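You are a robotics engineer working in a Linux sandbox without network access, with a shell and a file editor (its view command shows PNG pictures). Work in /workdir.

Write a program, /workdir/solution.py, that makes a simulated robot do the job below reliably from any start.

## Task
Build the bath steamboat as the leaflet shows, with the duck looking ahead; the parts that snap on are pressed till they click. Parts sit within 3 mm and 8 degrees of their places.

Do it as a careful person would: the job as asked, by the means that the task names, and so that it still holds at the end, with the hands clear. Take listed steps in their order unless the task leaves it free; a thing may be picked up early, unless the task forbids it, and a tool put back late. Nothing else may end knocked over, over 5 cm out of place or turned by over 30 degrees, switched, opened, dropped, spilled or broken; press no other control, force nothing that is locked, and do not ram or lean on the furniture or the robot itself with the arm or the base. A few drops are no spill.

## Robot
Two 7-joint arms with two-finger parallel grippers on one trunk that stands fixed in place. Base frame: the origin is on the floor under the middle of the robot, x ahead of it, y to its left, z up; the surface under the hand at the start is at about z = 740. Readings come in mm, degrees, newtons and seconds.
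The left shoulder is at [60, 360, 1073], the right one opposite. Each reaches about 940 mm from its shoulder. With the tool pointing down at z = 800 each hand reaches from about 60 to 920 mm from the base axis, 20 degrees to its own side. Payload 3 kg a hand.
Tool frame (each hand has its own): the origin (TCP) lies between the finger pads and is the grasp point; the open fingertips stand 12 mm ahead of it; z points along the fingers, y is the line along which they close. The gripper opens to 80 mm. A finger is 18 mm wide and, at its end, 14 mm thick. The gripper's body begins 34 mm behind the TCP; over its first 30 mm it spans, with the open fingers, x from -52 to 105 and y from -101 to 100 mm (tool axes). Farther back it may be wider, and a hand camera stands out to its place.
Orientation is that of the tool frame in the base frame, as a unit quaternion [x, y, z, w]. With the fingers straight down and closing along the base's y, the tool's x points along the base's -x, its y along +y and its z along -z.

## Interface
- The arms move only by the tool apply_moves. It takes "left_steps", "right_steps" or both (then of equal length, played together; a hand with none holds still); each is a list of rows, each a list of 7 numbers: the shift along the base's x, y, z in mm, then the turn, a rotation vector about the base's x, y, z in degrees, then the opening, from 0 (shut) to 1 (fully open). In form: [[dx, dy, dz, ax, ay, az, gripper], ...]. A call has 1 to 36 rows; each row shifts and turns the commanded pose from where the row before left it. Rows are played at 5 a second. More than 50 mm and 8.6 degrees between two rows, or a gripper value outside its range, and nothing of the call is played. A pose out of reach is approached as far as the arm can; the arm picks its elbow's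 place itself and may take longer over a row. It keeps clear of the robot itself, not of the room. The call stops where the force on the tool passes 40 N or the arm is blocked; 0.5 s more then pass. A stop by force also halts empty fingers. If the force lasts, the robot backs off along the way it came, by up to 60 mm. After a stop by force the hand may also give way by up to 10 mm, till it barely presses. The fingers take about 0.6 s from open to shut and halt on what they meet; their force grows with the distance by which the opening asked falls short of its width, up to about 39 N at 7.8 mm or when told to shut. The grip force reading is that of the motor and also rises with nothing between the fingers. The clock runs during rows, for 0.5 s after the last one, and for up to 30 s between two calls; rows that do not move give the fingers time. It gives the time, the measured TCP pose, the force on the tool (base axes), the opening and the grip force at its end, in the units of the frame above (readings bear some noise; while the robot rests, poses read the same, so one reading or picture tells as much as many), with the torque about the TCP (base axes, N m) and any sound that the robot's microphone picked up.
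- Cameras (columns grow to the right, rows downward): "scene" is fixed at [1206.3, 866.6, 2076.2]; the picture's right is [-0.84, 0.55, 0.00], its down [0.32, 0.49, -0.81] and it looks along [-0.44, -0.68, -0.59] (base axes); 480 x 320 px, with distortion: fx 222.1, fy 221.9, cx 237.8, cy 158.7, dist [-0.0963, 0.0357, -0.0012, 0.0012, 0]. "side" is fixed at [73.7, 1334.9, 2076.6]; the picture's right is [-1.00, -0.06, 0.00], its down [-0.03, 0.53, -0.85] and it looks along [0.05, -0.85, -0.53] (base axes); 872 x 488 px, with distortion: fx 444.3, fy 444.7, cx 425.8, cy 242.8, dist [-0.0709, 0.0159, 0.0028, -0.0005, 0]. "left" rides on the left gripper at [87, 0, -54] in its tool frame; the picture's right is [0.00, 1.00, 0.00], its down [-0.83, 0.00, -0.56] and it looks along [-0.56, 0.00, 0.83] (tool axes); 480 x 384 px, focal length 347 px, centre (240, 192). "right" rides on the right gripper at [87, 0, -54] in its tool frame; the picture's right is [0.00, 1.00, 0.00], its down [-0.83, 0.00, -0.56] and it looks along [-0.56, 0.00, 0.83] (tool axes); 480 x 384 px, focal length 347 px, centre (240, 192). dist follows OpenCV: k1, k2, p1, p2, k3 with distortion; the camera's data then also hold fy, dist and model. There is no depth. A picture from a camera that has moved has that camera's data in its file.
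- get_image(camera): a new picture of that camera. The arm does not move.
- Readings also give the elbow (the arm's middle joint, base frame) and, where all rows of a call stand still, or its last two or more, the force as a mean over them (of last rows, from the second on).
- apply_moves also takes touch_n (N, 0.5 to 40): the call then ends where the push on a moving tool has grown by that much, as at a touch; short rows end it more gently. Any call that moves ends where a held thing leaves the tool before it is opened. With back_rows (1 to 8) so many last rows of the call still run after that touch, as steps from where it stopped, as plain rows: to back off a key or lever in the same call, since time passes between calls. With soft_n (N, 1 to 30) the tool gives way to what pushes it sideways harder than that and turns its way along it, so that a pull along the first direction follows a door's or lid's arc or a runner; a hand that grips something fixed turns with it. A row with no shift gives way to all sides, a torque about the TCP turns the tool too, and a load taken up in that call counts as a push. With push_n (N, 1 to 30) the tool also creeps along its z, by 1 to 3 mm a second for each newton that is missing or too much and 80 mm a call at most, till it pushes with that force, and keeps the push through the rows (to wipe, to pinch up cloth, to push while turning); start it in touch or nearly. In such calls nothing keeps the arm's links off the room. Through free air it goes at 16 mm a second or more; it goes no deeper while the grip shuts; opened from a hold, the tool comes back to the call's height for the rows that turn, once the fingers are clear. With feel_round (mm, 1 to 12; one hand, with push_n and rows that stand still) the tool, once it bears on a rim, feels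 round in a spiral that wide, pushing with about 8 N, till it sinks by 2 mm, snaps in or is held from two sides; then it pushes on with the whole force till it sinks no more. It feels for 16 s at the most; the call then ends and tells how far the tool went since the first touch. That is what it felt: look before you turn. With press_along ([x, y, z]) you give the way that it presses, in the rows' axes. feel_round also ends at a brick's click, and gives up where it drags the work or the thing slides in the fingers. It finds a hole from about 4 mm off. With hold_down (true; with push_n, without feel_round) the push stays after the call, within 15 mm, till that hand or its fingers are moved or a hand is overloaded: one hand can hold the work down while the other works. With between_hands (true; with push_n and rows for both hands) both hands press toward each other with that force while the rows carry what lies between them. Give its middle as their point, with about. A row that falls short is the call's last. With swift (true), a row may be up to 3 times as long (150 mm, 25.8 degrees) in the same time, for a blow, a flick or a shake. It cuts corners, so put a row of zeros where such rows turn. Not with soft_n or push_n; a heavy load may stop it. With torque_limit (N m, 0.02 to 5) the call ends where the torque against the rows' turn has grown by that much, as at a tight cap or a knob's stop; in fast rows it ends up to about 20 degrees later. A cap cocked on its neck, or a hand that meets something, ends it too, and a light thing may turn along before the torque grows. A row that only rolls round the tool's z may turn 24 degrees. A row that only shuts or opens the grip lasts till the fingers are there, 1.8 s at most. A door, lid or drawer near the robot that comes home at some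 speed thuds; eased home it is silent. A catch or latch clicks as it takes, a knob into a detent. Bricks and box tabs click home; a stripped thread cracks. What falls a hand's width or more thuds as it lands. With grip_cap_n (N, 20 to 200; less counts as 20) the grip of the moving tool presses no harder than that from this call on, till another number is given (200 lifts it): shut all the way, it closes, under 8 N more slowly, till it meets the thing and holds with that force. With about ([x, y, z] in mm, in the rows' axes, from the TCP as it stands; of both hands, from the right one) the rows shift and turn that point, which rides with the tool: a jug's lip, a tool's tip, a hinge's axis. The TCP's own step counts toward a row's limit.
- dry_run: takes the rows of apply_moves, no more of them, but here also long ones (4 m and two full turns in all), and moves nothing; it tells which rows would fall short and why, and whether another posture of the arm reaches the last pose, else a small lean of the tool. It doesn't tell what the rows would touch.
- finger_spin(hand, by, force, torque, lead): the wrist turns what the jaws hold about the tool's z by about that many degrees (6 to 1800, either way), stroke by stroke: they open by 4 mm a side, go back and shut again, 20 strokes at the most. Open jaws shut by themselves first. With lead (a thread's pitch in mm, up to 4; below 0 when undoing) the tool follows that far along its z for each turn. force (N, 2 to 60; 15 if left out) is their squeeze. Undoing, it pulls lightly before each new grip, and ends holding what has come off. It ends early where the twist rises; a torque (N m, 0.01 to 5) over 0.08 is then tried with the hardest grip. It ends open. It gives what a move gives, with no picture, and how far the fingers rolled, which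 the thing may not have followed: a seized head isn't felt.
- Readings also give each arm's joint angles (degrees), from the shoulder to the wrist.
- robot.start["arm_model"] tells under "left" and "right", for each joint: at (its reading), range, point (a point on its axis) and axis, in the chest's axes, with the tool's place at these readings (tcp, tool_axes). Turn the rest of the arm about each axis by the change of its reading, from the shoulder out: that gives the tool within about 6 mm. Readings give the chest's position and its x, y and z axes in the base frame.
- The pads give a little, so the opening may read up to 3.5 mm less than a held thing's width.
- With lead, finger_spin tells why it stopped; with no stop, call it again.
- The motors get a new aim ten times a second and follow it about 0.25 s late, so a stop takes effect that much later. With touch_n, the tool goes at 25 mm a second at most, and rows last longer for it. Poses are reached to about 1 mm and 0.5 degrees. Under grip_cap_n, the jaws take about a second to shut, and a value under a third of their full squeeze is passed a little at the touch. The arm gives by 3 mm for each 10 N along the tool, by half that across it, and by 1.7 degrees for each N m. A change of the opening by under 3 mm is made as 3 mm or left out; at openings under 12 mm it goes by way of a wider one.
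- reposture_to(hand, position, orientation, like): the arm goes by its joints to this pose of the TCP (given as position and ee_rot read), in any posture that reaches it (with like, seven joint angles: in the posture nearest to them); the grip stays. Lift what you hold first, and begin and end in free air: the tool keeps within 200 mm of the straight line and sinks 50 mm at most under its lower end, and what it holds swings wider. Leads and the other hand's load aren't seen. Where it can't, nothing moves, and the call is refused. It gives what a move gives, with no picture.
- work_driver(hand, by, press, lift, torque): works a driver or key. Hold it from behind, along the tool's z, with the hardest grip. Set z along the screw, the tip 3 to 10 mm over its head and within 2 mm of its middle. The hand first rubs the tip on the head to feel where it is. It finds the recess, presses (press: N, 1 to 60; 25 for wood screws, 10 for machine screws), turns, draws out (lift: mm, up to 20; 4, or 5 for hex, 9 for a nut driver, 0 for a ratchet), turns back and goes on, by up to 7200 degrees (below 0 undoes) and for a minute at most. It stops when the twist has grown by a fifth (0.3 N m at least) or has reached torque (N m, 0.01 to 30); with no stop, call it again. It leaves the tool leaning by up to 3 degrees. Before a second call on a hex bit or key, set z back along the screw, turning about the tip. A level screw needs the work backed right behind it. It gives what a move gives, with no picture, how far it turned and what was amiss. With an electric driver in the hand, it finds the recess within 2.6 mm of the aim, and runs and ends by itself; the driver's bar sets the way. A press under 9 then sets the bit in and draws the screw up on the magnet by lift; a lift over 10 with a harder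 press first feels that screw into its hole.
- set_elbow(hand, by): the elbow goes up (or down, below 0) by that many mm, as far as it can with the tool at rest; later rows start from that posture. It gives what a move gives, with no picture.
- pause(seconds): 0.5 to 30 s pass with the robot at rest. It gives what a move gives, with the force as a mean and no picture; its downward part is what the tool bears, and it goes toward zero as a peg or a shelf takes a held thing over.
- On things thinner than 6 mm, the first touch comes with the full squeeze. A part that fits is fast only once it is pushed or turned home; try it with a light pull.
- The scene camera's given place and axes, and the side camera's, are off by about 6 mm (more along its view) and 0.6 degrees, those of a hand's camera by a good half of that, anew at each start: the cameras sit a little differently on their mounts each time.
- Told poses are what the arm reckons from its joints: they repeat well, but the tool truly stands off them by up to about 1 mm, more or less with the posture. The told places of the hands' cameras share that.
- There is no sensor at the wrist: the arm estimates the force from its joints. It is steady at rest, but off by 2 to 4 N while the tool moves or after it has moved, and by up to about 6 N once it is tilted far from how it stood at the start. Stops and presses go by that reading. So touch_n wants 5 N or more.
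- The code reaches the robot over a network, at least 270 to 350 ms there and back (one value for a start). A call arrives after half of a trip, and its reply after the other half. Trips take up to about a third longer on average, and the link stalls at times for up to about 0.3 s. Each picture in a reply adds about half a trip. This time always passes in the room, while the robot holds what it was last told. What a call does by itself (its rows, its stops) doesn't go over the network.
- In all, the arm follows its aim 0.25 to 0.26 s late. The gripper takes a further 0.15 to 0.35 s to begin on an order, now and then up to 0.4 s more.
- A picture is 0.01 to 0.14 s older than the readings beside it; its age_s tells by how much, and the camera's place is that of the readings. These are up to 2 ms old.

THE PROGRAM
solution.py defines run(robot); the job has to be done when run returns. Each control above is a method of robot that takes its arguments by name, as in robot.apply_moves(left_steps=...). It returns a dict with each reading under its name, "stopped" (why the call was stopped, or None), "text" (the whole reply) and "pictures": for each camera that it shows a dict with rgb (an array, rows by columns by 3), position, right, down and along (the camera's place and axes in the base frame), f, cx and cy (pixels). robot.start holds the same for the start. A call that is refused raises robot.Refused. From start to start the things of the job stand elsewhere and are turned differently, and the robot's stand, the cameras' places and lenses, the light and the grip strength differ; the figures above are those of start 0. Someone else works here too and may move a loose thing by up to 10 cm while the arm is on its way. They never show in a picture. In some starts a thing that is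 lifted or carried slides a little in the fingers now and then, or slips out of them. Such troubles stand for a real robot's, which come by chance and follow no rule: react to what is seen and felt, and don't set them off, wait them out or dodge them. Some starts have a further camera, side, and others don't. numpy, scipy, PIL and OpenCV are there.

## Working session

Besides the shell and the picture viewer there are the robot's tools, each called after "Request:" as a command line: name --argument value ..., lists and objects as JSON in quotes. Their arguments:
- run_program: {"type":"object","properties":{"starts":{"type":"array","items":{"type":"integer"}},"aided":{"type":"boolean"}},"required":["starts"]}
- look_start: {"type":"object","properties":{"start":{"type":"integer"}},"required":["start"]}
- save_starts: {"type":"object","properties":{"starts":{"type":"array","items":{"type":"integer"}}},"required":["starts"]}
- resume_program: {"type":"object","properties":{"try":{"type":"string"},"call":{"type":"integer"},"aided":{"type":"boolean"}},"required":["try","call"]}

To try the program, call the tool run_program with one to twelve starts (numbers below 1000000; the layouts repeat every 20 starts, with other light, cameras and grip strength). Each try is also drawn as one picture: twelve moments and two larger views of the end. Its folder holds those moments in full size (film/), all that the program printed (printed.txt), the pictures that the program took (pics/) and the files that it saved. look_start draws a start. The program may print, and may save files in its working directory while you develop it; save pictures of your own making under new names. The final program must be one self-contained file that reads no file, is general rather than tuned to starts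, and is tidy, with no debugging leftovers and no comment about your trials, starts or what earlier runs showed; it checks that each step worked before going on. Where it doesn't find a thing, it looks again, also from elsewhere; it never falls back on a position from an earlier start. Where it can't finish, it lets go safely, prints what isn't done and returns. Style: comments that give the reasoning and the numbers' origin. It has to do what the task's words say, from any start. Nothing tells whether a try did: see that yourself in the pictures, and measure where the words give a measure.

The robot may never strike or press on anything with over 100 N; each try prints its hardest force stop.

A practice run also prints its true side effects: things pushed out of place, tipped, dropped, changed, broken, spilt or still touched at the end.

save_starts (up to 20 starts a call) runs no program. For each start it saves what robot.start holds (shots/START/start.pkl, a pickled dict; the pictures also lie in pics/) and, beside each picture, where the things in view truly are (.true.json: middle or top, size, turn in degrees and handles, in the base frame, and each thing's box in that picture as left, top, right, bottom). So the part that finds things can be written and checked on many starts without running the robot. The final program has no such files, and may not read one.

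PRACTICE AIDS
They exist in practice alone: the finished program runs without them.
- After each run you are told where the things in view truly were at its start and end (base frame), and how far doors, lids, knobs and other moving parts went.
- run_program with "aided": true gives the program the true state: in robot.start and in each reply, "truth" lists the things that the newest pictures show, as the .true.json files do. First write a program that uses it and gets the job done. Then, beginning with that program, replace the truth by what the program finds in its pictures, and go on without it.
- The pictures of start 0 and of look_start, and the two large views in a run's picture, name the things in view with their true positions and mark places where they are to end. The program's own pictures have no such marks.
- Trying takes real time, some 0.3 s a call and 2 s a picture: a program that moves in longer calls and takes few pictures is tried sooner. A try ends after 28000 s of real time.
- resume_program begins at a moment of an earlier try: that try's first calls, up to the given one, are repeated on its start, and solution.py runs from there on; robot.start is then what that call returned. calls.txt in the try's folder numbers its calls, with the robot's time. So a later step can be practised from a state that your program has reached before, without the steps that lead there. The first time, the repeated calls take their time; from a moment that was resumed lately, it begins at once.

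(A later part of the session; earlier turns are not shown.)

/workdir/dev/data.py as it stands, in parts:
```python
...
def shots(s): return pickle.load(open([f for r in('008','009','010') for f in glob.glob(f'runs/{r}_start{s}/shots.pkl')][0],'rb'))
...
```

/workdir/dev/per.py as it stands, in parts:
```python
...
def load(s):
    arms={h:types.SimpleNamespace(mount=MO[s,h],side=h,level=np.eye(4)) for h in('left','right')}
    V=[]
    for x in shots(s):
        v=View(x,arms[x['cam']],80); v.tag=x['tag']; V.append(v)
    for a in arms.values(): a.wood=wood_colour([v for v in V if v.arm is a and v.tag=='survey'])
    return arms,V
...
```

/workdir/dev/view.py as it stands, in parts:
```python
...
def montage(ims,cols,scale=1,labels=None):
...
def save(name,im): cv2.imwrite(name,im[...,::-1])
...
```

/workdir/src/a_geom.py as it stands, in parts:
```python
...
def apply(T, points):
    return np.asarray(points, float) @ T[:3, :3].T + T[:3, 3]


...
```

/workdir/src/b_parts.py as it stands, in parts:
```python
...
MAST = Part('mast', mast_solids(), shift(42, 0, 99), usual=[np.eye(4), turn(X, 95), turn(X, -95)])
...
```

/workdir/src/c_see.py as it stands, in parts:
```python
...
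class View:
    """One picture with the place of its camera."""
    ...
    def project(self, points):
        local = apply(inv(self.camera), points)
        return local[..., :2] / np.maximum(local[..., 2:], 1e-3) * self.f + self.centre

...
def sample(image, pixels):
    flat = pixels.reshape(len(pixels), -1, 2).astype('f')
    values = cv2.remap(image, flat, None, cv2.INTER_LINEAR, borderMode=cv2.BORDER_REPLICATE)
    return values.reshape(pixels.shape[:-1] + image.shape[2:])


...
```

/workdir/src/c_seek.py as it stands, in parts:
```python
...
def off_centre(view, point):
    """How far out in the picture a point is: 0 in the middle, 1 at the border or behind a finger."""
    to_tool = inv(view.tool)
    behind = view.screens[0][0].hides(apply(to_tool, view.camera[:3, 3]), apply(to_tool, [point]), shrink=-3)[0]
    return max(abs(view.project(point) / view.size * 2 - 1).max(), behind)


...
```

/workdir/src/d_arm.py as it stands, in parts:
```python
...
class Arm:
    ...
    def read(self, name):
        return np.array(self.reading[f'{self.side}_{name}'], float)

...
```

```bash
cd /workdir && grep -v '^ *File\|~~~\| boat boat' runs/013_start0/log.txt | sed 's/  */ /g; s/\[ /[/g' | cut -c1-130 | tail -n +8
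```

```text
 46 135s put hull [0.1 0.6 -0.6 -0.1 0.3 -0.1] 
 49 139s plan motor l home c1.8 w32 tilt0 tw0 at [709. 286. 744.] real 144s
 52 152s follow motor l [-0.1 0.1 0.2 -0.6 -0. -0.7] e [65 72] m95 | err [-1.1 0.5 0.6] yaw -1 tilt 0/0
 56 160s approach [0.3 -0.6 0.3 0.1 0. -0.2] 
 57 161s close 31.1 32.0
 58 161s held motor l [0.3 -0.2 -0.1 -0.2 0.2 -0.4] e [61] m0 | err [-1.1 0.7 0.8] yaw -0 tilt 0/0
 60 164s held motor l [0. -0. -0.2 -0.1 -0.2 0. ] e [61] m0 | err [-1.1 0.6 1. ] yaw -0 tilt 1/0
 60 164s plan motor l home c1.7 w32 tilt0 tw0 at [709. 286. 784.] real 165s
 62 171s held motor l [0.3 -0. -0.3 -0.1 -0.1 0. ] e [58] m0 | err [-1.6 -1.4 1.2] yaw -0 tilt 0/0
 64 174s held motor l [0.3 -0. -0.3 -0.1 -0.2 0. ] e [59] m0 | err [-1.5 -1.5 0.7] yaw 0 tilt 0/0
 70 182s peck motor (0, 0) [-0.2 0.5 0.5 0. -0. 0.1] [0.4 0.2 2.9] []
 73 186s seated motor l [-1.9 -1.4 2.4 0.6 -0. 0.2] e [65] m0 | err [-2.8 -1.7 2.6] yaw 0 tilt 1/0
 73 186s plan ballast l table c7.3 w50 tilt0 tw0 at [709. 370. 744.] real 193s
 75 194s follow ballast l [0.1 -0.6 0.2 0.4 -0.1 -0.4] e [65 72 71] m66 | err [-1. -0.3 0.4] yaw 0 tilt 0/0
 80 204s approach [0.3 -0.5 -0.2 0.1 -0.2 -0.4] 
 81 206s close 49.7 50.0
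 82 206s held ballast l [0.7 -0.3 -0.5 0.1 0.4 -0.3] e [67] m0 | err [-1.8 -0.9 0.6] yaw 0 tilt 0/0
 84 209s held ballast l [0.2 -0.1 -0.2 0. -0. -0.1] e [63] m0 | err [-2.3 -0.7 0.9] yaw 0 tilt 0/0
 84 209s plan ballast l table c6.3 w50 tilt0 tw1 at [708. 369. 785.] real 217s
 86 215s held ballast l [0.2 -0. -0.1 0. 0.1 -0. ] e [66] m0 | err [-2.2 -0.5 0.5] yaw 0 tilt 0/0
 88 220s put ballast [0.4 0.3 -0.6 0. 0.1 -0.1] 
 91 224s follow ballast l [1. 0.3 -0.6 -0.2 -0.1 -0.4] e [67] m64 | err [-0.5 -0.4 -0.1] yaw -0 tilt 0/0
 91 224s plan ballast l home c2.4 w20 tilt0 tw0 at [677. 513. 740.] real 236s
 93 232s follow ballast l [-0. 0.2 -0.1 0. 0. 0.1] e [57 66] m73 | err [-0.6 -0.2 -0.1] yaw -0 tilt 0/0
 99 242s approach [-0.3 0.2 -0.2 -0.2 0.2 0.3] 
100 244s close 19.4 20.0
101 244s held ballast l [0.9 -0.2 -0.1 -0.1 0.2 0.1] e [58] m0 | err [-0.4 0. 0.2] yaw -0 tilt 0/0
103 247s held ballast l [0.1 0. -0.1 -0.1 0. 0. ] e [54] m0 | err [-0.6 0.3 -0.1] yaw -0 tilt 0/0
103 247s held ballast l [0.5 0. -0.5 -0.3 -0.1 0. ] e [53] m0 | err [-0.6 0.7 0.3] yaw -0 tilt 0/0
103 247s held ballast l [0.3 0. -0.8 -0.3 -0.9 0.1] e [53] m0 | err [-0.6 0.6 0.6] yaw -0 tilt 1/0
103 247s held ballast l [0.7 0. -0.5 -0.2 0.4 0. ] e [53] m0 | err [-0.6 0.9 0.3] yaw -0 tilt 1/0
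103 247s held ballast l [-0. 0.1 0.3 -0.3 0.6 -0.1] e [53] m0 | err [-0.5 0.2 -0.5] yaw -0 tilt 1/0
103 247s held ballast l [-0.2 0.1 0. -0.3 -0.2 -0.1] e [54] m0 | err [-0.5 0.1 -0.2] yaw -0 tilt 0/0
103 247s held ballast l [0.2 0.1 0.4 -0.3 1.2 -0.1] e [53] m0 | err [-0.5 0.4 -0.6] yaw -0 tilt 1/0
103 247s held ballast l [1.6 0. 1.7 -0. 2.3 0. ] e [32] m0 | err [-0.6 1.8 -1.9] yaw -0 tilt 2/0
103 247s held ballast l [2.8 0.3 4.3 0.4 -12.5 0.3] e [17] m0 | err [-0.3 3.1 -4.5] yaw -0 tilt 12/0
103 247s held ballast l [1.2 0.2 1.8 -0.2 5.3 -0.3] e [40] m0 | err [-0.4 1.4 -2. ] yaw 0 tilt 5/0
103 247s plan ballast l table c6.3 w20 tilt0 tw0 at [678. 513. 780.] real 257s
105 252s held ballast l [0.1 -0. -0.1 -0. 0. -0. ] e [57] m0 | err [-1.1 0.9 0.1] yaw -0 tilt 0/0
110 260s put ballast [-0.4 0.3 -0.7 0.2 -0.2 -0. ] 
113 265s follow ballast l [0.3 0. -0.4 -0.5 0.1 0.5] e [54] m77 | err [-1. 0.4 -0.1] yaw 0 tilt 0/0
113 265s plan ballast l home c2.4 w20 tilt0 tw0 at [676. 512. 740.] real 276s
115 269s follow ballast l [-0.2 -0.1 -0.2 0.1 0.1 -0.2] e [56 54] m76 | err [-1.2 0.3 -0.1] yaw 0 tilt 0/0
120 278s approach [0.3 0.7 0.2 0. -0.2 0.1] 
121 280s close 19.4 20.0
122 280s held ballast l [0.3 -0.1 -0.1 -0. 0.2 0. ] e [58] m0 | err [-0.7 0.6 0.3] yaw 0 tilt 0/0
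124 283s held ballast l [0.1 -0. -0.1 -0. -0. 0. ] e [57] m0 | err [-0.4 0.6 -0.2] yaw 0 tilt 0/0
124 283s plan ballast l home c2.3 w20 tilt0 tw0 at [677. 512. 780.] real 293s
126 291s held ballast l [0.2 -0. -0.1 0. -0. -0. ] e [57] m0 | err [-1.3 -1.1 1. ] yaw 0 tilt 0/0
130 296s held ballast l [0.1 -0. -0.1 0. -0. -0. ] e [57] m0 | err [-1.2 -1.2 0.4] yaw 0 tilt 0/0
134 302s peck ballast (0, 0) [0.1 -0.2 0.9 0.2 -0.2 0. ] [1.5 0.1 1.7] []
137 306s seated ballast l [0.5 0. 0. 0.8 -0.6 -0.4] e [61] m0 | err [-1.5 -0.7 0.2] yaw -0 tilt 1/0
137 306s plan wheel l home c0.1 w46 tilt0 tw0 at [779. 374. 770.] real 325s
139 312s follow wheel l [0.1 -0.8 -0.4 -0.7 0. -0. ] e [63 72 72] m92 | err [-0.6 -0.4 -0.1] yaw -0 tilt 90/90
145 323s approach [0.7 0.2 0.3 0.4 -0.1 0. ] 
146 325s close 45.2 46.0
147 325s held wheel l [0.3 -0.2 0. -0.1 0. -0.2] e [66] m0 | err [-0.7 -0.1 0.1] yaw 0 tilt 90/90
149 328s held wheel l [-0. -0. 0. -0. 0. 0.1] e [68] m0 | err [-1. -0.1 0.4] yaw 0 tilt 90/90
149 328s plan wheel l home c0.0 w46 tilt1 tw0 at [780. 374. 809.] real 345s
151 334s held wheel l [-0. -0. 0. -0.1 -0. 0.2] e [67] m0 | err [-0.5 -0.6 0. ] yaw -0 tilt 90/90
153 336s held wheel l [0. -0. -0. -0.1 -0. 0.1] e [67] m0 | err [-1. -0.3 -0.3] yaw -0 tilt 90/90
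161 348s peck wheel (0, 0) [0.1 0.2 -0.1 0.1 -0.2 0.2] [0.5 0.1 2.1] []
164 352s seated wheel l [-1.1 -0.2 -0.2 1.9 -2.2 -0.2] e [67] m0 | err [-1.8 -1. 0.1] yaw -0 tilt 90/90
164 352s plan deck l home c0.1 w39 tilt0 tw0 at [636. 302. 744.] real 383s
166 360s follow deck l [0. -0.3 -0.7 -0.1 -0.1 -0.1] e [70 72] m98 | err [-0.8 -0.1 -0.2] yaw -0 tilt 0/0
171 369s approach [0.1 -0.1 0.8 0. -0.1 -0.1] 
172 371s close 38.2 39.2
173 371s held deck l [0.1 -0.3 0. 0.1 -0.7 0. ] e [71] m0 | err [-1. -0.3 -0.6] yaw -0 tilt 1/0
175 374s held deck l [-0.1 0.1 0. -0.1 -0.1 -0.1] e [69] m0 | err [-1. -0.6 -0.5] yaw 0 tilt 1/0
175 374s plan deck l home c0.0 w39 tilt1 tw1 at [636. 302. 783.] real 406s
177 381s held deck l [-0.1 0.1 0.1 -0.2 -0.2 -0. ] e [67] m0 | err [-0.9 -0.3 0.1] yaw 0 tilt 0/1
179 383s held deck l [-0.1 0.1 0.1 -0.2 -0.2 -0. ] e [67] m0 | err [-1.2 -0.9 -0.5] yaw 0 tilt 0/1
184 391s peck deck (0, 0) [0.7 -0.2 3.1 -0.5 0.3 -0.1] [1.1 0.5 0.4] []
189 398s peck deck (1.5, 0) [0.4 0.4 3.3 -0.4 0.1 0.4] [0.9 0.2 0.2] []
194 405s peck deck (-1.5, 0) [0.2 -0.4 3.3 -0.4 0.1 -0.1] [0.9 1.1 2.3] []
199 411s peck deck (0, 1.5) [0.6 -0.3 3. -0.4 0.4 0. ] [0.4 0.7 1.1] []
200 414s heard snap
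200 414s press deck 26 [2.3 -1.6 1.3 -0.4 0.5 0. ] [-0.1 1.7 2.4] ['snap']
203 418s seated deck l [-1.4 -0.1 -2. 0.1 -0.3 -0.8] e [66] m0 | err [-1. -0.5 -1.7] yaw 0 tilt 1/0
203 418s plan ring r home c3.7 w37 tilt7 tw0 at [740. -266. 744.] real 472s
206 433s follow ring r [0.8 -0.6 0.2 0.2 0.7 -0.1] e [74 75 75] m81 | err [0.3 0.6 0.6] yaw -0 tilt 1/0
213 445s approach [0.6 -0.3 -0.6 -0.1 0.3 0. ] 
214 447s close 34.9 36.6
215 447s held ring r [0.4 0.2 -0.5 -0.2 0.1 0.1] e [71] m0 | err [0.6 0.3 0.2] yaw -0 tilt 1/0
217 450s held ring r [0.2 0. -0.2 -0. 0.1 -0. ] e [72] m0 | err [-0.2 0. -0.1] yaw -0 tilt 1/0
217 450s plan ring r home c2.1 w37 tilt8 tw0 at [741. -267. 785.] real 503s
219 457s held ring r [0.2 0. -0.2 -0. 0. -0. ] e [71] m0 | err [0.1 0.8 0.7] yaw -1 tilt 1/2
219 457s host deck r [0. -0.1 0. 0. 0.1 -0.2] e [66] m0 | err [0.1 1. -0.8] yaw 0 tilt 0/0
221 459s held ring r [0.3 0. -0.2 -0. 0.1 -0. ] e [72] m0 | err [0.3 0.2 0.6] yaw -0 tilt 0/1
221 459s host deck r [0.2 0. 0.2 0.4 -0.3 -0.2] e [66] m0 | err [0.2 0.6 -0.2] yaw 0 tilt 0/0
226 468s peck ring (0, 0) [0.1 0. 1.2 -0.1 0.2 0.1] [2.1 -0.8 0.2] []
229 472s host deck r [0. -0. 0.1 0.3 -0.2 -0.2] e [65] m0 | err [0.3 0.8 -0.6] yaw 0 tilt 0/0
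229 472s seated ring r [-0.7 -0.8 1.9 0.2 -0.5 0.1] e [74] m0 | err [-0.1 0.2 1.6] yaw -1 tilt 1/0
229 472s plan duck r hand c6.0 w36 tilt39 tw0 at [692. -280. 760.] real 534s
231 479s follow duck r [0.1 -0.6 -1.6 10.2 4.4 0.7] e [71 61] m87 | err [-0.1 0.9 -0.1] yaw -1 tilt 100/99
231 479s plan duck r hand c5.8 w36 tilt42 tw0 at [692. -281. 760.] real 542s
233 484s follow duck r [0.1 -0.1 -0.3 -0.1 1.1 0.1] e [69 71 61] m86 | err [-0.1 0.7 0.1] yaw -1 tilt 99/99
237 492s approach [-0.2 0.8 -0.3 0. 0.1 -0.2] 
238 494s close 33.5 36.0
239 494s held duck r [-0.1 0.2 0. 0.3 -0.1 -0.3] e [67] m0 | err [0.5 1. 0.3] yaw -0 tilt 99/99
241 497s held duck r [-0.3 -0. 0.3 0.1 -0.1 -0.1] e [65] m0 | err [0.5 0.8 -0.3] yaw -0 tilt 99/99
241 497s plan duck r hand c3.9 w36 tilt43 tw0 at [692. -281. 800.] real 560s
243 504s held duck r [-0.2 -0. 0.3 -0. -0.1 0. ] e [69] m0 | err [0.7 0.5 0.3] yaw 0 tilt 73/73
246 511s hand duck l [-1. -1.6 -0.4 0.2 -1.7 -0.5] e [64 69] m0 | err [-0.2 -1.9 0.2] yaw 0 tilt 74/73
249 515s hand duck l [0.8 0.4 0.4 0.9 -0.6 -0.5] e [57 69] m0 | err [-0.4 -1.6 0.6] yaw -1 tilt 73/73
251 519s approach [-0.3 0.3 -0.5 0.2 -0.1 -0.1] 
252 521s close 24.7 27.2
256 531s held duck l [0.2 -0.2 0. 0.1 -1.3 -0.4] e [63] m0 | err [-0.4 -1. 0.6] yaw 1 tilt 74/73
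256 531s plan duck l home c0.1 w27 tilt74 tw1 at [667. 107. 854.] real 604s
258 538s held duck l [-0. -0.1 0. -0.1 0.1 -0. ] e [63] m0 | err [-1.1 -1.1 0.2] yaw -0 tilt 0/1
258 538s host deck l [0. -0. -0.1 0.1 -0. -0.1] e [62] m0 | err [-1.1 -0.7 -1. ] yaw 0 tilt 0/0
260 540s held duck l [0.1 -0.1 -0. -0.1 0.2 -0. ] e [63] m0 | err [-0.6 -0.8 0.3] yaw -1 tilt 0/1
260 540s host deck l [0.1 0.1 -0.2 0.1 -0.1 -0.1] e [65] m0 | err [-1. -0.7 -0.2] yaw 0 tilt 0/0
264 547s peck duck (0, 0) [1.1 -0.1 2.3 -0.2 -0.2 -0.3] [0.4 1.2 6.4] []
265 550s heard snap
265 550s press duck 26 [1.2 -0.5 0.8 -0.4 -0.2 -0.2] [1.1 1.2 1.9] ['snap']
268 554s host deck l [0.1 0.2 -0.1 0.2 -0.1 -0. ] e [63] m0 | err [-0.8 0.2 -0.9] yaw -0 tilt 0/0
268 554s seated duck l [0.4 0.4 0.4 0.8 -0.5 -0.2] e [64] m0 | err [-0.6 -0.3 -1.8] yaw -1 tilt 1/0
268 554s plan winder l hand c5.0 w14 tilt9 tw0 at [608. 105. 748.] real 638s
270 567s follow winder l [0.4 -0.5 -0.7 7.5 -4.1 -0.6] e [67 70] m97 | err [-0.7 -0.5 -0.1] yaw -0 tilt 104/104
270 567s plan winder l hand c5.0 w14 tilt1 tw0 at [608. 104. 749.] real 654s
272 576s follow winder l [0.1 0.2 -0.2 0.2 -0.4 0.2] e [66 66 70] m98 | err [-0.6 -0.3 -0. ] yaw 0 tilt 105/104
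279 588s approach [-0. 0.1 -0.3 -0.2 0.1 0.2] 
280 589s close 13.0 13.8
281 589s held winder l [-0.3 -0.3 -0.1 0. -0.1 0. ] e [69] m0 | err [-1.1 -0.3 0.1] yaw -1 tilt 104/104
283 592s held winder l [0. 0.1 0. 0. 0. 0. ] e [69] m0 | err [-1. 0.1 -0.5] yaw -1 tilt 104/104
283 592s plan winder l hand c3.4 w14 tilt1 tw0 at [607. 105. 789.] real 675s
285 599s held winder l [-0. 0. 0. 0. -0.1 -0. ] e [70] m0 | err [-1. -1. -0.3] yaw 1 tilt 53/52
288 609s hand winder r [1.3 1.4 0.4 -1.2 1.1 1.3] e [64 67] m0 | err [0.1 0.9 0.3] yaw 2 tilt 51/52
291 612s hand winder r [-0.3 0.1 -0.4 1.2 0.5 -1.5] e [56 67] m0 | err [-0.3 1. -0.1] yaw 0 tilt 53/52
294 617s approach [0. 0.5 -1. 0.2 0. -0.1] 
295 619s close 5.2 5.0
299 629s held winder r [-0. -0.1 -0. -0.8 -0. -0.3] e [64] m0 | err [0.2 1. 0. ] yaw 1 tilt 52/52
299 629s plan winder r home c0.0 w5 tilt52 tw1 at [661. 248. 812.] real 725s
301 636s held winder r [0.1 0. 0.1 -0.1 0.1 -0.1] e [56] m0 | err [0.2 1.2 0.5] yaw 1 tilt 1/2
301 636s host motor r [-0.2 0.3 0.2 0.1 -0. -0.3] e [66] m0 | err [-0.3 0.8 0.5] yaw -1 tilt 0/0
306 642s held winder r [0.1 0. 0.1 -0.1 0.1 -0.1] e [56] m0 | err [-0.1 0. 0.8] yaw 0 tilt 0/1
306 642s host motor r [-0.3 0.3 0.3 0. 0. 0.1] e [67] m0 | err [-0.1 0.2 0.6] yaw -0 tilt 0/0
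314 654s peck winder (0, 0) [0.1 -0. 1.6 0. -0.2 0.2] [1.4 -0.3 5.5] []
315 657s heard snap
315 657s press winder 26 [0.7 0.3 0. 0.4 -0.4 0.1] [1.3 -0.9 4.1] ['snap']
318 661s host motor r [-0.7 -0. 0.2 0.1 -0.1 -0.2] e [63] m0 | err [-0.3 1.5 0.3] yaw -1 tilt 0/0
318 661s seated winder r [-0.1 -0.1 1.1 0.7 1.6 1. ] e [65] m0 | err [-0.4 1.3 0.8] yaw 1 tilt 2/0
318 661s plan cabin l home c0.0 w46 tilt0 tw0 at [789. 227. 744.] real 771s
321 674s follow cabin l [-0.5 0. -0.2 0.1 -0.2 -0. ] e [73 68 72] m91 | err [-1.1 0.1 0.4] yaw -0 tilt 0/0
326 683s approach [-0.1 -0.1 -0.3 -0.3 -0.2 -0.2] 
327 685s close 45.4 46.0
328 685s held cabin l [0.1 -0.2 -0.3 -0.1 -0.3 -0.3] e [66] m0 | err [-1.1 0.3 0.8] yaw -0 tilt 1/0
330 688s held cabin l [0.1 0. -0.1 0. -0.1 0. ] e [65] m0 | err [-1.1 0.1 0.6] yaw -0 tilt 1/0
330 688s plan cabin l home c0.0 w46 tilt1 tw0 at [789. 227. 784.] real 798s
332 694s held cabin l [0. 0. -0. 0.1 0. 0.1] e [60] m0 | err [-0.1 0.1 0.6] yaw -0 tilt 0/0
332 694s host deck l [-0.2 -0.2 -0.1 -0.4 0.1 -0. ] e [69] m0 | err [-0.9 -1.1 -2.3] yaw -0 tilt 0/0
337 700s held cabin l [0.1 0.1 0. 0.2 0. -0. ] e [59] m0 | err [-0.7 0.6 0.8] yaw 0 tilt 0/1
337 700s host deck l [-0.1 -0.2 -0. -0.2 0.1 -0.1] e [68] m0 | err [-0.8 -0.8 -2.2] yaw -0 tilt 0/0
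343 710s peck cabin (0, 0) [0.4 -0.5 3.8 0.1 0.2 -0.2] [0. 1.7 3. ] []
344 713s heard snap
344 713s press cabin 26 [1.1 -0.3 2.2 -0.2 0.1 -0.2] [1.5 1.8 1.1] ['snap']
347 717s host deck l [-0.1 -0.3 -0.5 -0.1 0.2 -0.2] e [61] m0 | err [-0.6 -0.3 -1.5] yaw 0 tilt 0/0
347 717s seated cabin l [0.3 0.6 1.5 0.2 -0.4 0. ] e [69] m0 | err [-0.6 0.2 -0.1] yaw 0 tilt 0/0
347 717s plan stack r table c9.9 w18 tilt23 tw13 at [827. -142. 749.] real 855s
350 744s follow stack r [0.2 0.4 0.7 -0.2 0.2 -0.3] e [71 73 75] m95 | err [-0.7 1. 0.9] yaw -88 tilt 90/89
355 753s approach [0.1 0.7 0.2 -0.1 -0. 0.2] 
356 754s close 17.8 17.6
357 754s held stack r [2.9 0.6 -1.3 0.7 -0.5 1.8] e [67] m0 | err [-1.3 -0.2 1.2] yaw 16 tilt 90/89
359 757s held stack r [0.1 -0. -0.1 -0. -0.3 -0.1] e [69] m0 | err [-1.2 0.4 1. ] yaw 16 tilt 89/89
359 757s plan stack r table c7.6 w18 tilt23 tw15 at [820. -135. 790.] real 902s
361 776s held stack r [0. -0.1 -0.1 -0.1 -0.3 -0.2] e [69] m0 | err [-0.3 -0.8 0.9] yaw 20 tilt 89/89
363 781s put stack [0.7 0.6 0.4 -0.2 0.3 -0.3] 
366 785s follow stack r [-3.6 1.9 -0.5 -0.3 0.7 1.3] e [70] m84 | err [0. -0.5 0.9] yaw -2 tilt 90/89
366 785s plan stack r hand c3.3 w17 tilt0 tw0 at [673. -275. 754.] real 944s
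368 794s follow stack r [0.2 0.3 -0.1 -0.2 0.1 -0.1] e [65 70] m90 | err [0.2 -0.2 0.8] yaw -2 tilt 91/89
372 803s approach [0.2 0.1 -0.1 -0.2 0.4 -0.5] 
373 804s close 15.8 17.2
374 804s held stack r [0.2 0.1 -0. -0. -0. 0.2] e [68] m0 | err [-0.6 -0.8 0.6] yaw -2 tilt 91/89
376 807s held stack r [0. 0. -0.1 -0. -0. -0. ] e [70] m0 | err [-0.4 0.3 1.4] yaw -2 tilt 91/89
376 807s plan stack r hand c3.2 w17 tilt1 tw0 at [673. -275. 794.] real 964s
378 812s held stack r [0. 0. -0. -0. -0. -0.] e [69] m0 | err [0.2 -0.5 0.1] yaw -51 tilt 60/58
381 821s hand stack l [-0.8 -0.7 0.1 1.5 0.4 0.5] e [71 69] m0 | err [-0.6 -0.9 1. ] yaw -50 tilt 58/58
384 825s hand stack l [-0.1 -0. 0.3 -1.3 0.5 0.5] e [61 69] m0 | err [-0.7 -0.9 1.3] yaw -50 tilt 60/58
387 830s approach [0.1 -0.1 0.6 0.1 0.1 0.1] 
388 831s close 17.8 17.6
392 841s held stack l [0. -0.1 -0.5 -0.4 -0.8 0.1] e [71] m0 | err [-1.3 -0.6 1.5] yaw -51 tilt 59/58
392 841s plan stack l home c0.0 w18 tilt59 tw1 at [660. -259. 808.] real 1010s
394 851s held stack l [0. -0.1 -0.1 0.1 -0.2 -0. ] e [64] m0 | err [-1. 0.9 0.4] yaw -67 tilt 0/1
394 851s host cabin l [-0. 0.1 0.1 0.1 0.1 -0.4] e [64] m0 | err [-0.9 0.3 -0.4] yaw 0 tilt 0/0
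398 856s held stack l [0.1 -0.1 -0.1 0.1 -0.2 0. ] e [62] m0 | err [-1.1 0.4 0.2] yaw -67 tilt 0/1
398 856s host cabin l [-0. 0.1 0.2 0.1 0.1 -0.4] e [64] m0 | err [-1. 0.2 -0.2] yaw 0 tilt 0/0
401 862s peck stack (0, 0) [0.3 -0.2 1.7 0.1 0.2 0.2] [0.1 1.9 5.9] []
402 864s heard snap
402 864s press stack 26 [0.9 -0.5 0.4 0.1 -0.4 0.2] [1. 1.3 2.8] ['snap']
405 869s host cabin l [0. -0. 0.1 0.1 0.1 -0.3] e [66] m0 | err [-0.6 -0.5 -0.6] yaw 0 tilt 0/0
405 869s seated stack l [0.2 1.7 2.3 -1.4 0.6 -0.9] e [71] m0 | err [-1.1 1.5 2.1] yaw -69 tilt 1/0
405 869s plan stack r table c9.5 w44 tilt15 tw0 at [837. -225. 753.] real 1062s
408 896s follow stack r [0.5 0.2 0.5 0.1 0.1 -0.5] e [74 72 74] m86 | err [0.2 0.6 0.5] yaw 5 tilt 90/89
412 905s approach [-0.3 -0.8 -0.2 0.2 0.4 -0. ] 
413 906s close 43.6 43.8
414 906s held stack r [-0.3 -0.3 -0. -0.2 -0. -0. ] e [72] m0 | err [0.6 0.7 0.4] yaw 5 tilt 89/89
416 910s held stack r [0.4 0. -0.1 -0.1 0. -0.1] e [70] m0 | err [-0.6 0.1 0.4] yaw 5 tilt 89/89
416 910s plan stack r table c7.4 w44 tilt14 tw0 at [838. -226. 793.] real 1103s
418 924s held stack r [0.3 -0. -0.1 -0.1 0. -0.1] e [72] m0 | err [0.2 0.9 -0.4] yaw 2 tilt 90/90
421 931s put stack [-0.1 -1. -0.9 0.2 0.2 0.2] 
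424 935s follow stack r [0.9 -1.3 -0.4 0.4 0. 0. ] e [74] m90 | err [-0.2 0.7 -0.2] yaw 1 tilt 90/89
424 935s plan stack r hand c3.4 w17 tilt0 tw0 at [662. -269. 753.] real 1143s
426 947s follow stack r [-0. -0.1 -0.2 -0.1 0.2 0.2] e [63 74] m91 | err [-0.2 0.6 -0.2] yaw 1 tilt 90/89
433 958s approach [-0.2 -0.1 0.3 0.1 0.1 -0. ] 
434 960s close 15.8 17.2
435 960s held stack r [0.4 0.1 -0.1 -0. 0.2 0.3] e [63] m0 | err [-0.2 0.3 0.4] yaw 1 tilt 90/89
437 963s held stack r [0.1 -0. -0.1 0. 0.1 0. ] e [69] m0 | err [-0.3 0.1 1. ] yaw 1 tilt 90/89
437 963s plan stack r hand c3.1 w17 tilt0 tw0 at [661. -270. 794.] real 1167s
439 973s held stack r [0.1 -0. -0.1 -0. 0. -0. ] e [68] m0 | err [0.2 -0.7 0.9] yaw 51 tilt 60/59
442 980s hand stack l [-0.8 -0.5 0.8 1.2 -0.1 0.5] e [68 69] m0 | err [-0.5 -1.1 1.1] yaw 52 tilt 59/59
445 984s hand stack l [0. -0.2 0.1 -0.5 0.2 -0.2] e [60 69] m0 | err [-0.5 -1.3 1.2] yaw 52 tilt 59/59
447 988s approach [1. 0.5 -0.1 -0.3 0.1 -0.2] 
448 989s close 17.6 17.6
452 1000s held stack l [-0. -0.4 -0.4 0.3 -0.4 0.2] e [69] m0 | err [-1.2 -0.9 1.4] yaw 51 tilt 59/59
452 1000s plan stack l home c0.1 w18 tilt59 tw1 at [654. 222. 806.] real 1213s
455 1012s held stack l [-0.1 0. -0.1 -0. -0.1 -0. ] e [66] m0 | err [-0.7 -0.3 1.6] yaw 69 tilt 0/0
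455 1012s host cabin l [0.1 -0. 0.1 0.1 -0.2 -0.1] e [67] m0 | err [-0.7 -0.9 -0.3] yaw 0 tilt 1/0
458 1016s held stack l [0.1 -0. -0. -0.1 0. -0. ] e [55] m0 | err [-0.4 -0.1 0.3] yaw 68 tilt 1/1
458 1016s held stack l [0. -0.1 0.4 -0.7 -0.4 -0. ] e [48] m0 | err [-0.4 -0. -0.1] yaw 68 tilt 0/1
458 1016s held stack l [-0.8 -0.1 -1.5 -0.3 -7.7 -0. ] e [50] m0 | err [-1.1 0.4 1.8] yaw 68 tilt 7/1
458 1016s held stack l [1.1 0. 1.7 -0.5 7.5 0. ] e [49] m0 | err [0.5 -0.7 -1.4] yaw 68 tilt 8/1
458 1016s held stack l [-0.8 -0.1 1.2 -0.9 0.6 0. ] e [50] m0 | err [-1.1 0.4 -0.9] yaw 68 tilt 1/1
458 1016s held stack l [-0.3 -0. 6.2 -0.1 -9. -0. ] e [38] m0 | err [-0.6 0.1 -5.9] yaw 68 tilt 9/1
458 1016s held stack l [-2.6 -0.2 7.6 -0.9 20.7 0.2] e [42] m0 | err [-2.5 1.3 -7.3] yaw 68 tilt 21/1
458 1016s held stack l [1.5 -0. 6.6 -0.3 -5. -0. ] e [42] m0 | err [0.9 -0.9 -6.3] yaw 68 tilt 5/1
458 1016s held stack l [-1.3 -0.1 7.3 -0.1 -8.1 -0.1] e [39] m0 | err [-1.4 0.6 -7. ] yaw 68 tilt 8/1
458 1016s held stack l [3.9 0. 8.4 -0.5 3.5 -0. ] e [36] m0 | err [3. -2.1 -8.1] yaw 68 tilt 4/1
458 1016s host cabin l [0.1 -0.1 0. 0.1 -0.2 -0.1] e [65] m0 | err [-0.5 -0.8 -0.6] yaw 0 tilt 0/0
465 1027s peck stack (0, 0) [0.4 -0.1 2.1 -0.1 -0.1 -0.2] [0.7 2.1 6.2] []
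466 1030s heard snap
466 1030s press stack 26 [0.8 -0.1 1.1 -0. -0.2 -0.2] [0.2 2.9 3.1] ['snap']
469 1034s host cabin l [0.1 -0.1 0.1 0.1 -0.1 -0.2] e [69] m0 | err [-1.3 -0.8 -0.7] yaw 0 tilt 0/0
469 1034s seated stack l [1.1 -0.3 1.7 -0.2 0.1 -1.1] e [73] m0 | err [-0.1 -0.7 1.4] yaw 67 tilt 0/0
469 1034s plan wheelhouse r home c0.1 w34 tilt0 tw0 at [553. -247. 740.] real 1261s
472 1052s follow wheelhouse r [1. -1.7 0.4 0. 0.3 0.1] e [71 68] m85 | err [0.1 0.5 0.2] yaw -1 tilt 0/0
476 1060s approach [0. 0.4 1. 0.2 -0.3 -0.1] 
477 1062s close 33.3 34.0
478 1062s held wheelhouse r [-0.1 0.2 -0.3 -0.1 0.7 0.1] e [59] m0 | err [0. 0.4 -0.5] yaw 0 tilt 1/0
480 1064s held wheelhouse r [-0. -0. 0.1 -0.1 0.5 -0.1] e [62] m0 | err [0.4 0.3 -0.1] yaw 0 tilt 1/0
480 1064s plan wheelhouse r home c0.0 w34 tilt1 tw1 at [555. -249. 780.] real 1283s
482 1072s held wheelhouse r [0.1 -0. 0. -0. 0.5 0. ] e [62] m0 | err [-0.3 0.8 -0.3] yaw -1 tilt 0/1
482 1072s host cabin r [-0.2 -0.1 0.2 0. -0. 0.1] e [72] m0 | err [-0.5 0.5 -0.6] yaw 0 tilt 0/0
485 1076s held wheelhouse r [0.5 -0. -0.7 0.1 -0.5 -0. ] e [62] m0 | err [-0.4 0.5 0.2] yaw -0 tilt 0/0
485 1076s host cabin r [-0.1 -0.1 0.1 0. -0. -0.1] e [73] m0 | err [-0.4 0.5 -0.9] yaw 0 tilt 0/0
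488 1081s peck wheelhouse (0, 0) [0.5 -0.2 1.6 -0. -0. -0.1] [-0.2 0. 5. ] []
489 1083s heard snap
489 1083s press wheelhouse 26 [1.5 0.2 0.2 0.1 -0.4 -0.1] [-0.7 -1.1 4.1] ['snap']
492 1088s host cabin r [-0.2 -0.1 0. -0. -0. 0.2] e [66] m0 | err [-0.6 1. -0.3] yaw 0 tilt 0/0
492 1088s seated wheelhouse r [-0.4 -0.6 1.4 0.5 -0.5 -0.4] e [70] m0 | err [-0.5 0.7 1.5] yaw -0 tilt 0/0
492 1088s plan roof r home c0.6 w42 tilt0 tw0 at [751. -347. 744.] real 1314s
494 1095s follow roof r [1.4 -0.6 -0.4 -0. 0. -0.1] e [63 73 73] m92 | err [0.6 0.7 -0.3] yaw -0 tilt 0/0
499 1104s approach [0.5 0.1 -0.7 0.4 0.2 -0. ] 
500 1106s close 41.0 41.8
501 1106s held roof r [-0.8 0.2 0. 0.1 0. -0.6] e [57] m0 | err [0.3 0.2 -0.1] yaw 0 tilt 0/0
503 1110s held roof r [-0.2 -0. 0.1 -0.1 0.2 0.1] e [59] m0 | err [0.5 0. 0.1] yaw 0 tilt 1/0
503 1110s plan roof r home c0.5 w42 tilt0 tw1 at [753. -348. 785.] real 1333s
505 1116s held roof r [-0. -0. 0.1 -0.2 0.1 0.1] e [54] m0 | err [0.9 1.5 -0.1] yaw 0 tilt 1/0
505 1116s held roof r [-0.2 -0.1 0.2 -0.7 -0.3 0. ] e [54] m0 | err [1.1 1.6 -0.3] yaw 0 tilt 1/0
505 1116s held roof r [0.2 -0. -1.9 -0.3 -11.2 0.4] e [63] m0 | err [0.8 1.3 1.9] yaw -0 tilt 11/0
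505 1116s held roof r [-0. -0. 0. -0.4 0.4 0.1] e [55] m0 | err [0.9 1.5 -0.1] yaw 0 tilt 1/0
505 1116s held roof r [-1.3 -0.1 1.3 -0.5 -1.8 0.5] e [55] m0 | err [1.9 2.4 -1.4] yaw -0 tilt 2/0
505 1116s held roof r [-0.8 -0.1 2.7 -0.3 -7.2 0.3] e [43] m0 | err [1.5 2. -2.8] yaw 0 tilt 7/0
505 1116s held roof r [-0.1 -0.1 0.1 -0.5 0.1 0. ] e [55] m0 | err [1. 1.5 -0.2] yaw 0 tilt 1/0
505 1116s held roof r [3.7 -0.1 6.3 0.2 -0.5 0. ] e [31] m0 | err [-1.7 -1.2 -6.4] yaw 0 tilt 1/0
505 1116s held roof r [2.6 0.1 5. -0.2 -21.7 1.2] e [35] m0 | err [-1. -0.3 -5.1] yaw -1 tilt 22/0
505 1116s held roof r [3.4 -0.1 5.8 0.3 15.2 -0.3] e [31] m0 | err [-1.5 -1. -5.9] yaw 1 tilt 15/0
505 1116s host wheelhouse r [-0.1 -0.2 0.3 0. -0. -0.3] e [68] m0 | err [0.2 1.2 0.1] yaw -0 tilt 0/0
507 1118s held roof r [-0. -0. -0. -0.1 -0.1 0. ] e [55] m0 | err [0.4 1.4 -0.1] yaw 1 tilt 0/0
507 1118s held roof r [-0.1 -0. 0.1 -0.5 -0.4 -0.1] e [55] m0 | err [0.5 1.5 -0.2] yaw 1 tilt 1/0
507 1118s held roof r [0.3 -0.1 -1.9 -0.3 -10.9 0.3] e [65] m0 | err [0.2 1.2 1.8] yaw 0 tilt 11/0
507 1118s held roof r [-0. -0. -0. -0.4 -0.1 -0. ] e [56] m0 | err [0.4 1.4 -0. ] yaw 1 tilt 1/0
507 1118s held roof r [-1.7 -0.1 1.4 -0.4 -2.1 0.2] e [56] m0 | err [1.7 2.5 -1.5] yaw 1 tilt 2/0
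507 1118s held roof r [-0.4 -0.1 2.5 -0.2 -7.5 0. ] e [44] m0 | err [0.7 1.7 -2.6] yaw 1 tilt 8/0
507 1118s held roof r [-0.1 -0. 0.1 -0.4 -0.2 -0. ] e [55] m0 | err [0.5 1.5 -0.1] yaw 1 tilt 1/0
507 1118s held roof r [2.7 -0.4 6.8 1.5 -1.8 -1.4] e [29] m0 | err [-1.3 -0.7 -6.9] yaw 2 tilt 2/0
507 1118s held roof r [6. -0.3 3.3 -0.5 -22.4 0.4] e [27] m0 | err [-3.8 -3. -3.4] yaw 0 tilt 22/0
507 1118s held roof r [3.1 -0.1 5.7 0.1 14.2 0. ] e [31] m0 | err [-1.8 -0.8 -5.8] yaw 1 tilt 14/0
507 1118s host wheelhouse r [-0.1 -0.1 0.1 -0. -0. -0.1] e [67] m0 | err [0.3 1.3 0.4] yaw -0 tilt 0/0
515 1130s peck roof (0, 0) [0.3 0.3 0.9 -0.3 0. -0. ] [-0.4 -0.8 0.2] []
516 1132s heard snap
516 1132s press roof 26 [0.7 0.6 0. -0.1 -0.2 0.1] [-1.4 -1.2 1.1] ['snap']
519 1136s host wheelhouse r [-0.1 -0.1 0.1 -0.1 0. -0. ] e [75] m0 | err [0.5 1.3 0.2] yaw -0 tilt 0/0
519 1136s seated roof r [0.6 0.8 -1.3 1.4 -1.6 -0.7] e [68] m0 | err [1.3 2.1 -1.1] yaw 0 tilt 2/0
519 1136s plan mast r table c13.2 w70 tilt15 tw13 at [855. -330. 749.] real 1368s
521 1145s follow mast r [1.2 0.1 3.3 -3.8 24.5 2.2] e [72 74 72] m80 | err [-0.4 1.8 0.1] yaw -0 tilt 95/95
521 1145s plan mast r table c14.1 w70 tilt13 tw13 at [855. -330. 749.] real 1378s
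523 1151s follow mast r [-0.1 -0.2 -0.1 0.2 0.2 0.4] e [72 72 73 72] m81 | err [-0.5 1.6 -0. ] yaw 0 tilt 95/95
528 1160s approach [0.5 0.2 -0.5 0.1 -0.2 -0.1] 
529 1163s close 48.8 69.5
529 1163s Traceback (most recent call last):
 try: _run(_Spy(robot))
 Job(robot).build()
 self.bring(part, lambda: (self.places[HULL] @ part.seat @ part.twins,))
 arm = self.pick(part, goals, failed)
 self.close(arm, part, leg.grip, self.places[part])
 raise Trouble(f'the fingers have closed to {width:.0f} mm, not on the {part.name}')
<run_path>.Trouble: the fingers have closed to 49 mm, not on the mast

529 1163s END real 1390.1104550361633 cpu 172.722311698
```

View /workdir/runs/013_start0/film.png

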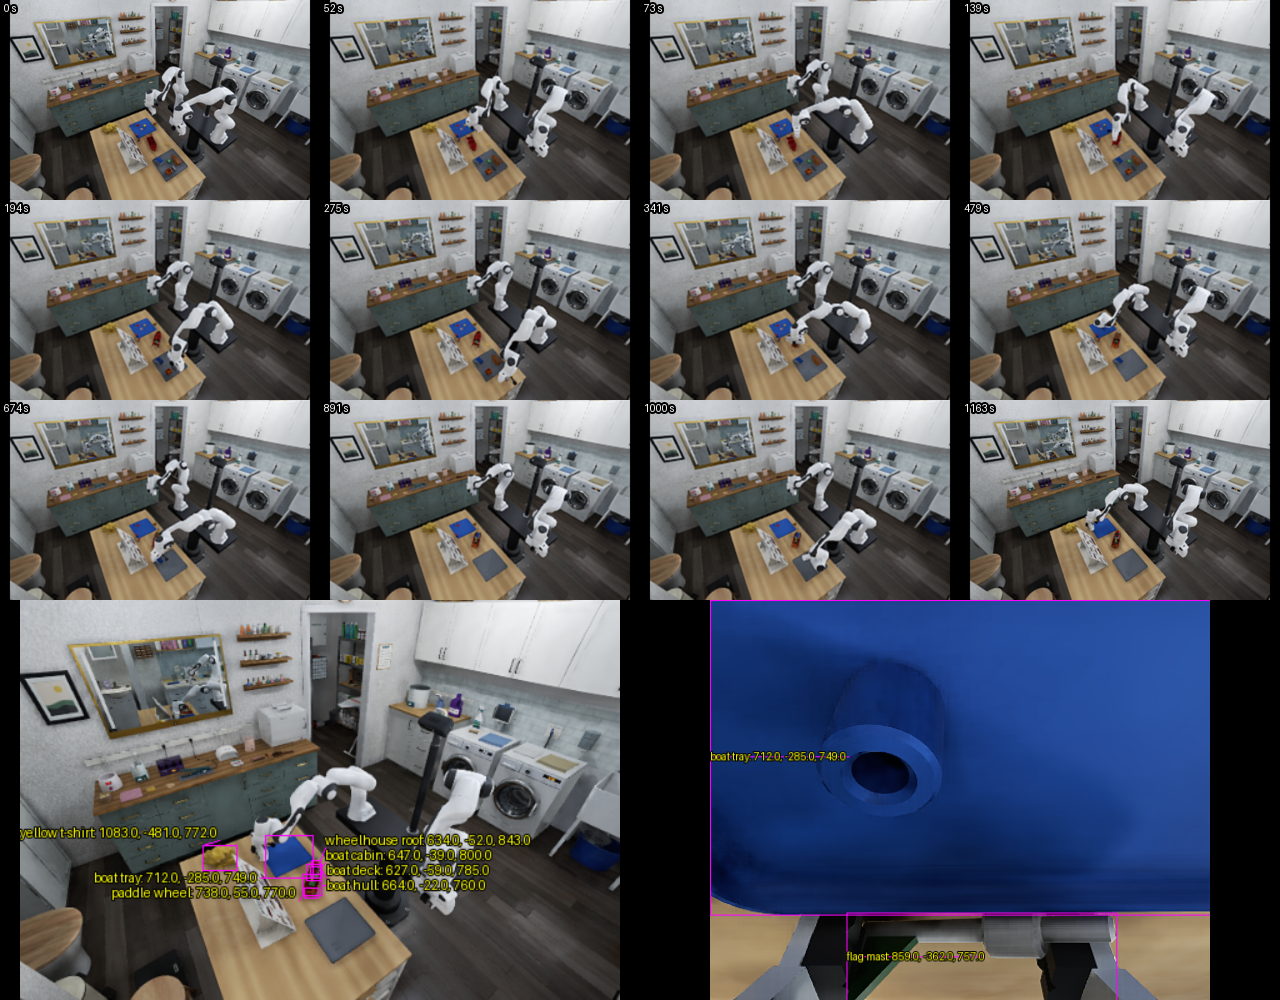

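```bash
cd /workdir && grep -a "boat deck \[\|boat cabin \[" runs/007_start0/printed.txt | head -5; cat > tmp/t.py <<'E'
exec(open('dev/per.py').read())
F=pickle.load(open('tmp/found.pkl','rb')); I=[]
for s in range(20):
    S=[x for x in shots(s) if x['tag']=='survey']; arms={h:types.SimpleNamespace(mount=MO[s,h],side=h,level=np.eye(4)) for h in('left','right')}
    V=[View(x,arms[x['cam']],80) for x in S]; c=apply(F[s]['mast'],MAST.middle); v=min(V,key=lambda v:off_centre(v,c))
    g=np.moveaxis(np.mgrid[75:-75:-.5,75:-75:-.5],0,-1)+c[:2]; I.append(sample(v.rgb,v.project(np.dstack([g,np.full(g.shape[:2],748)]))))
save('tmp/v.png',montage(I,5,1,[f"{s} {apply(F[s]['mast'],MAST.middle).round().astype(int)}" for s in range(20)]))
E
python tmp/t.py
```

```text
boat deck [749.0, 36.0, 785.0] 79.0 0 in hull [51.18 -1.26 45.  ]
boat cabin [744.0, 9.0, 800.0] 79.0 0 in hull [24.51 -0.33 60.  ]
```

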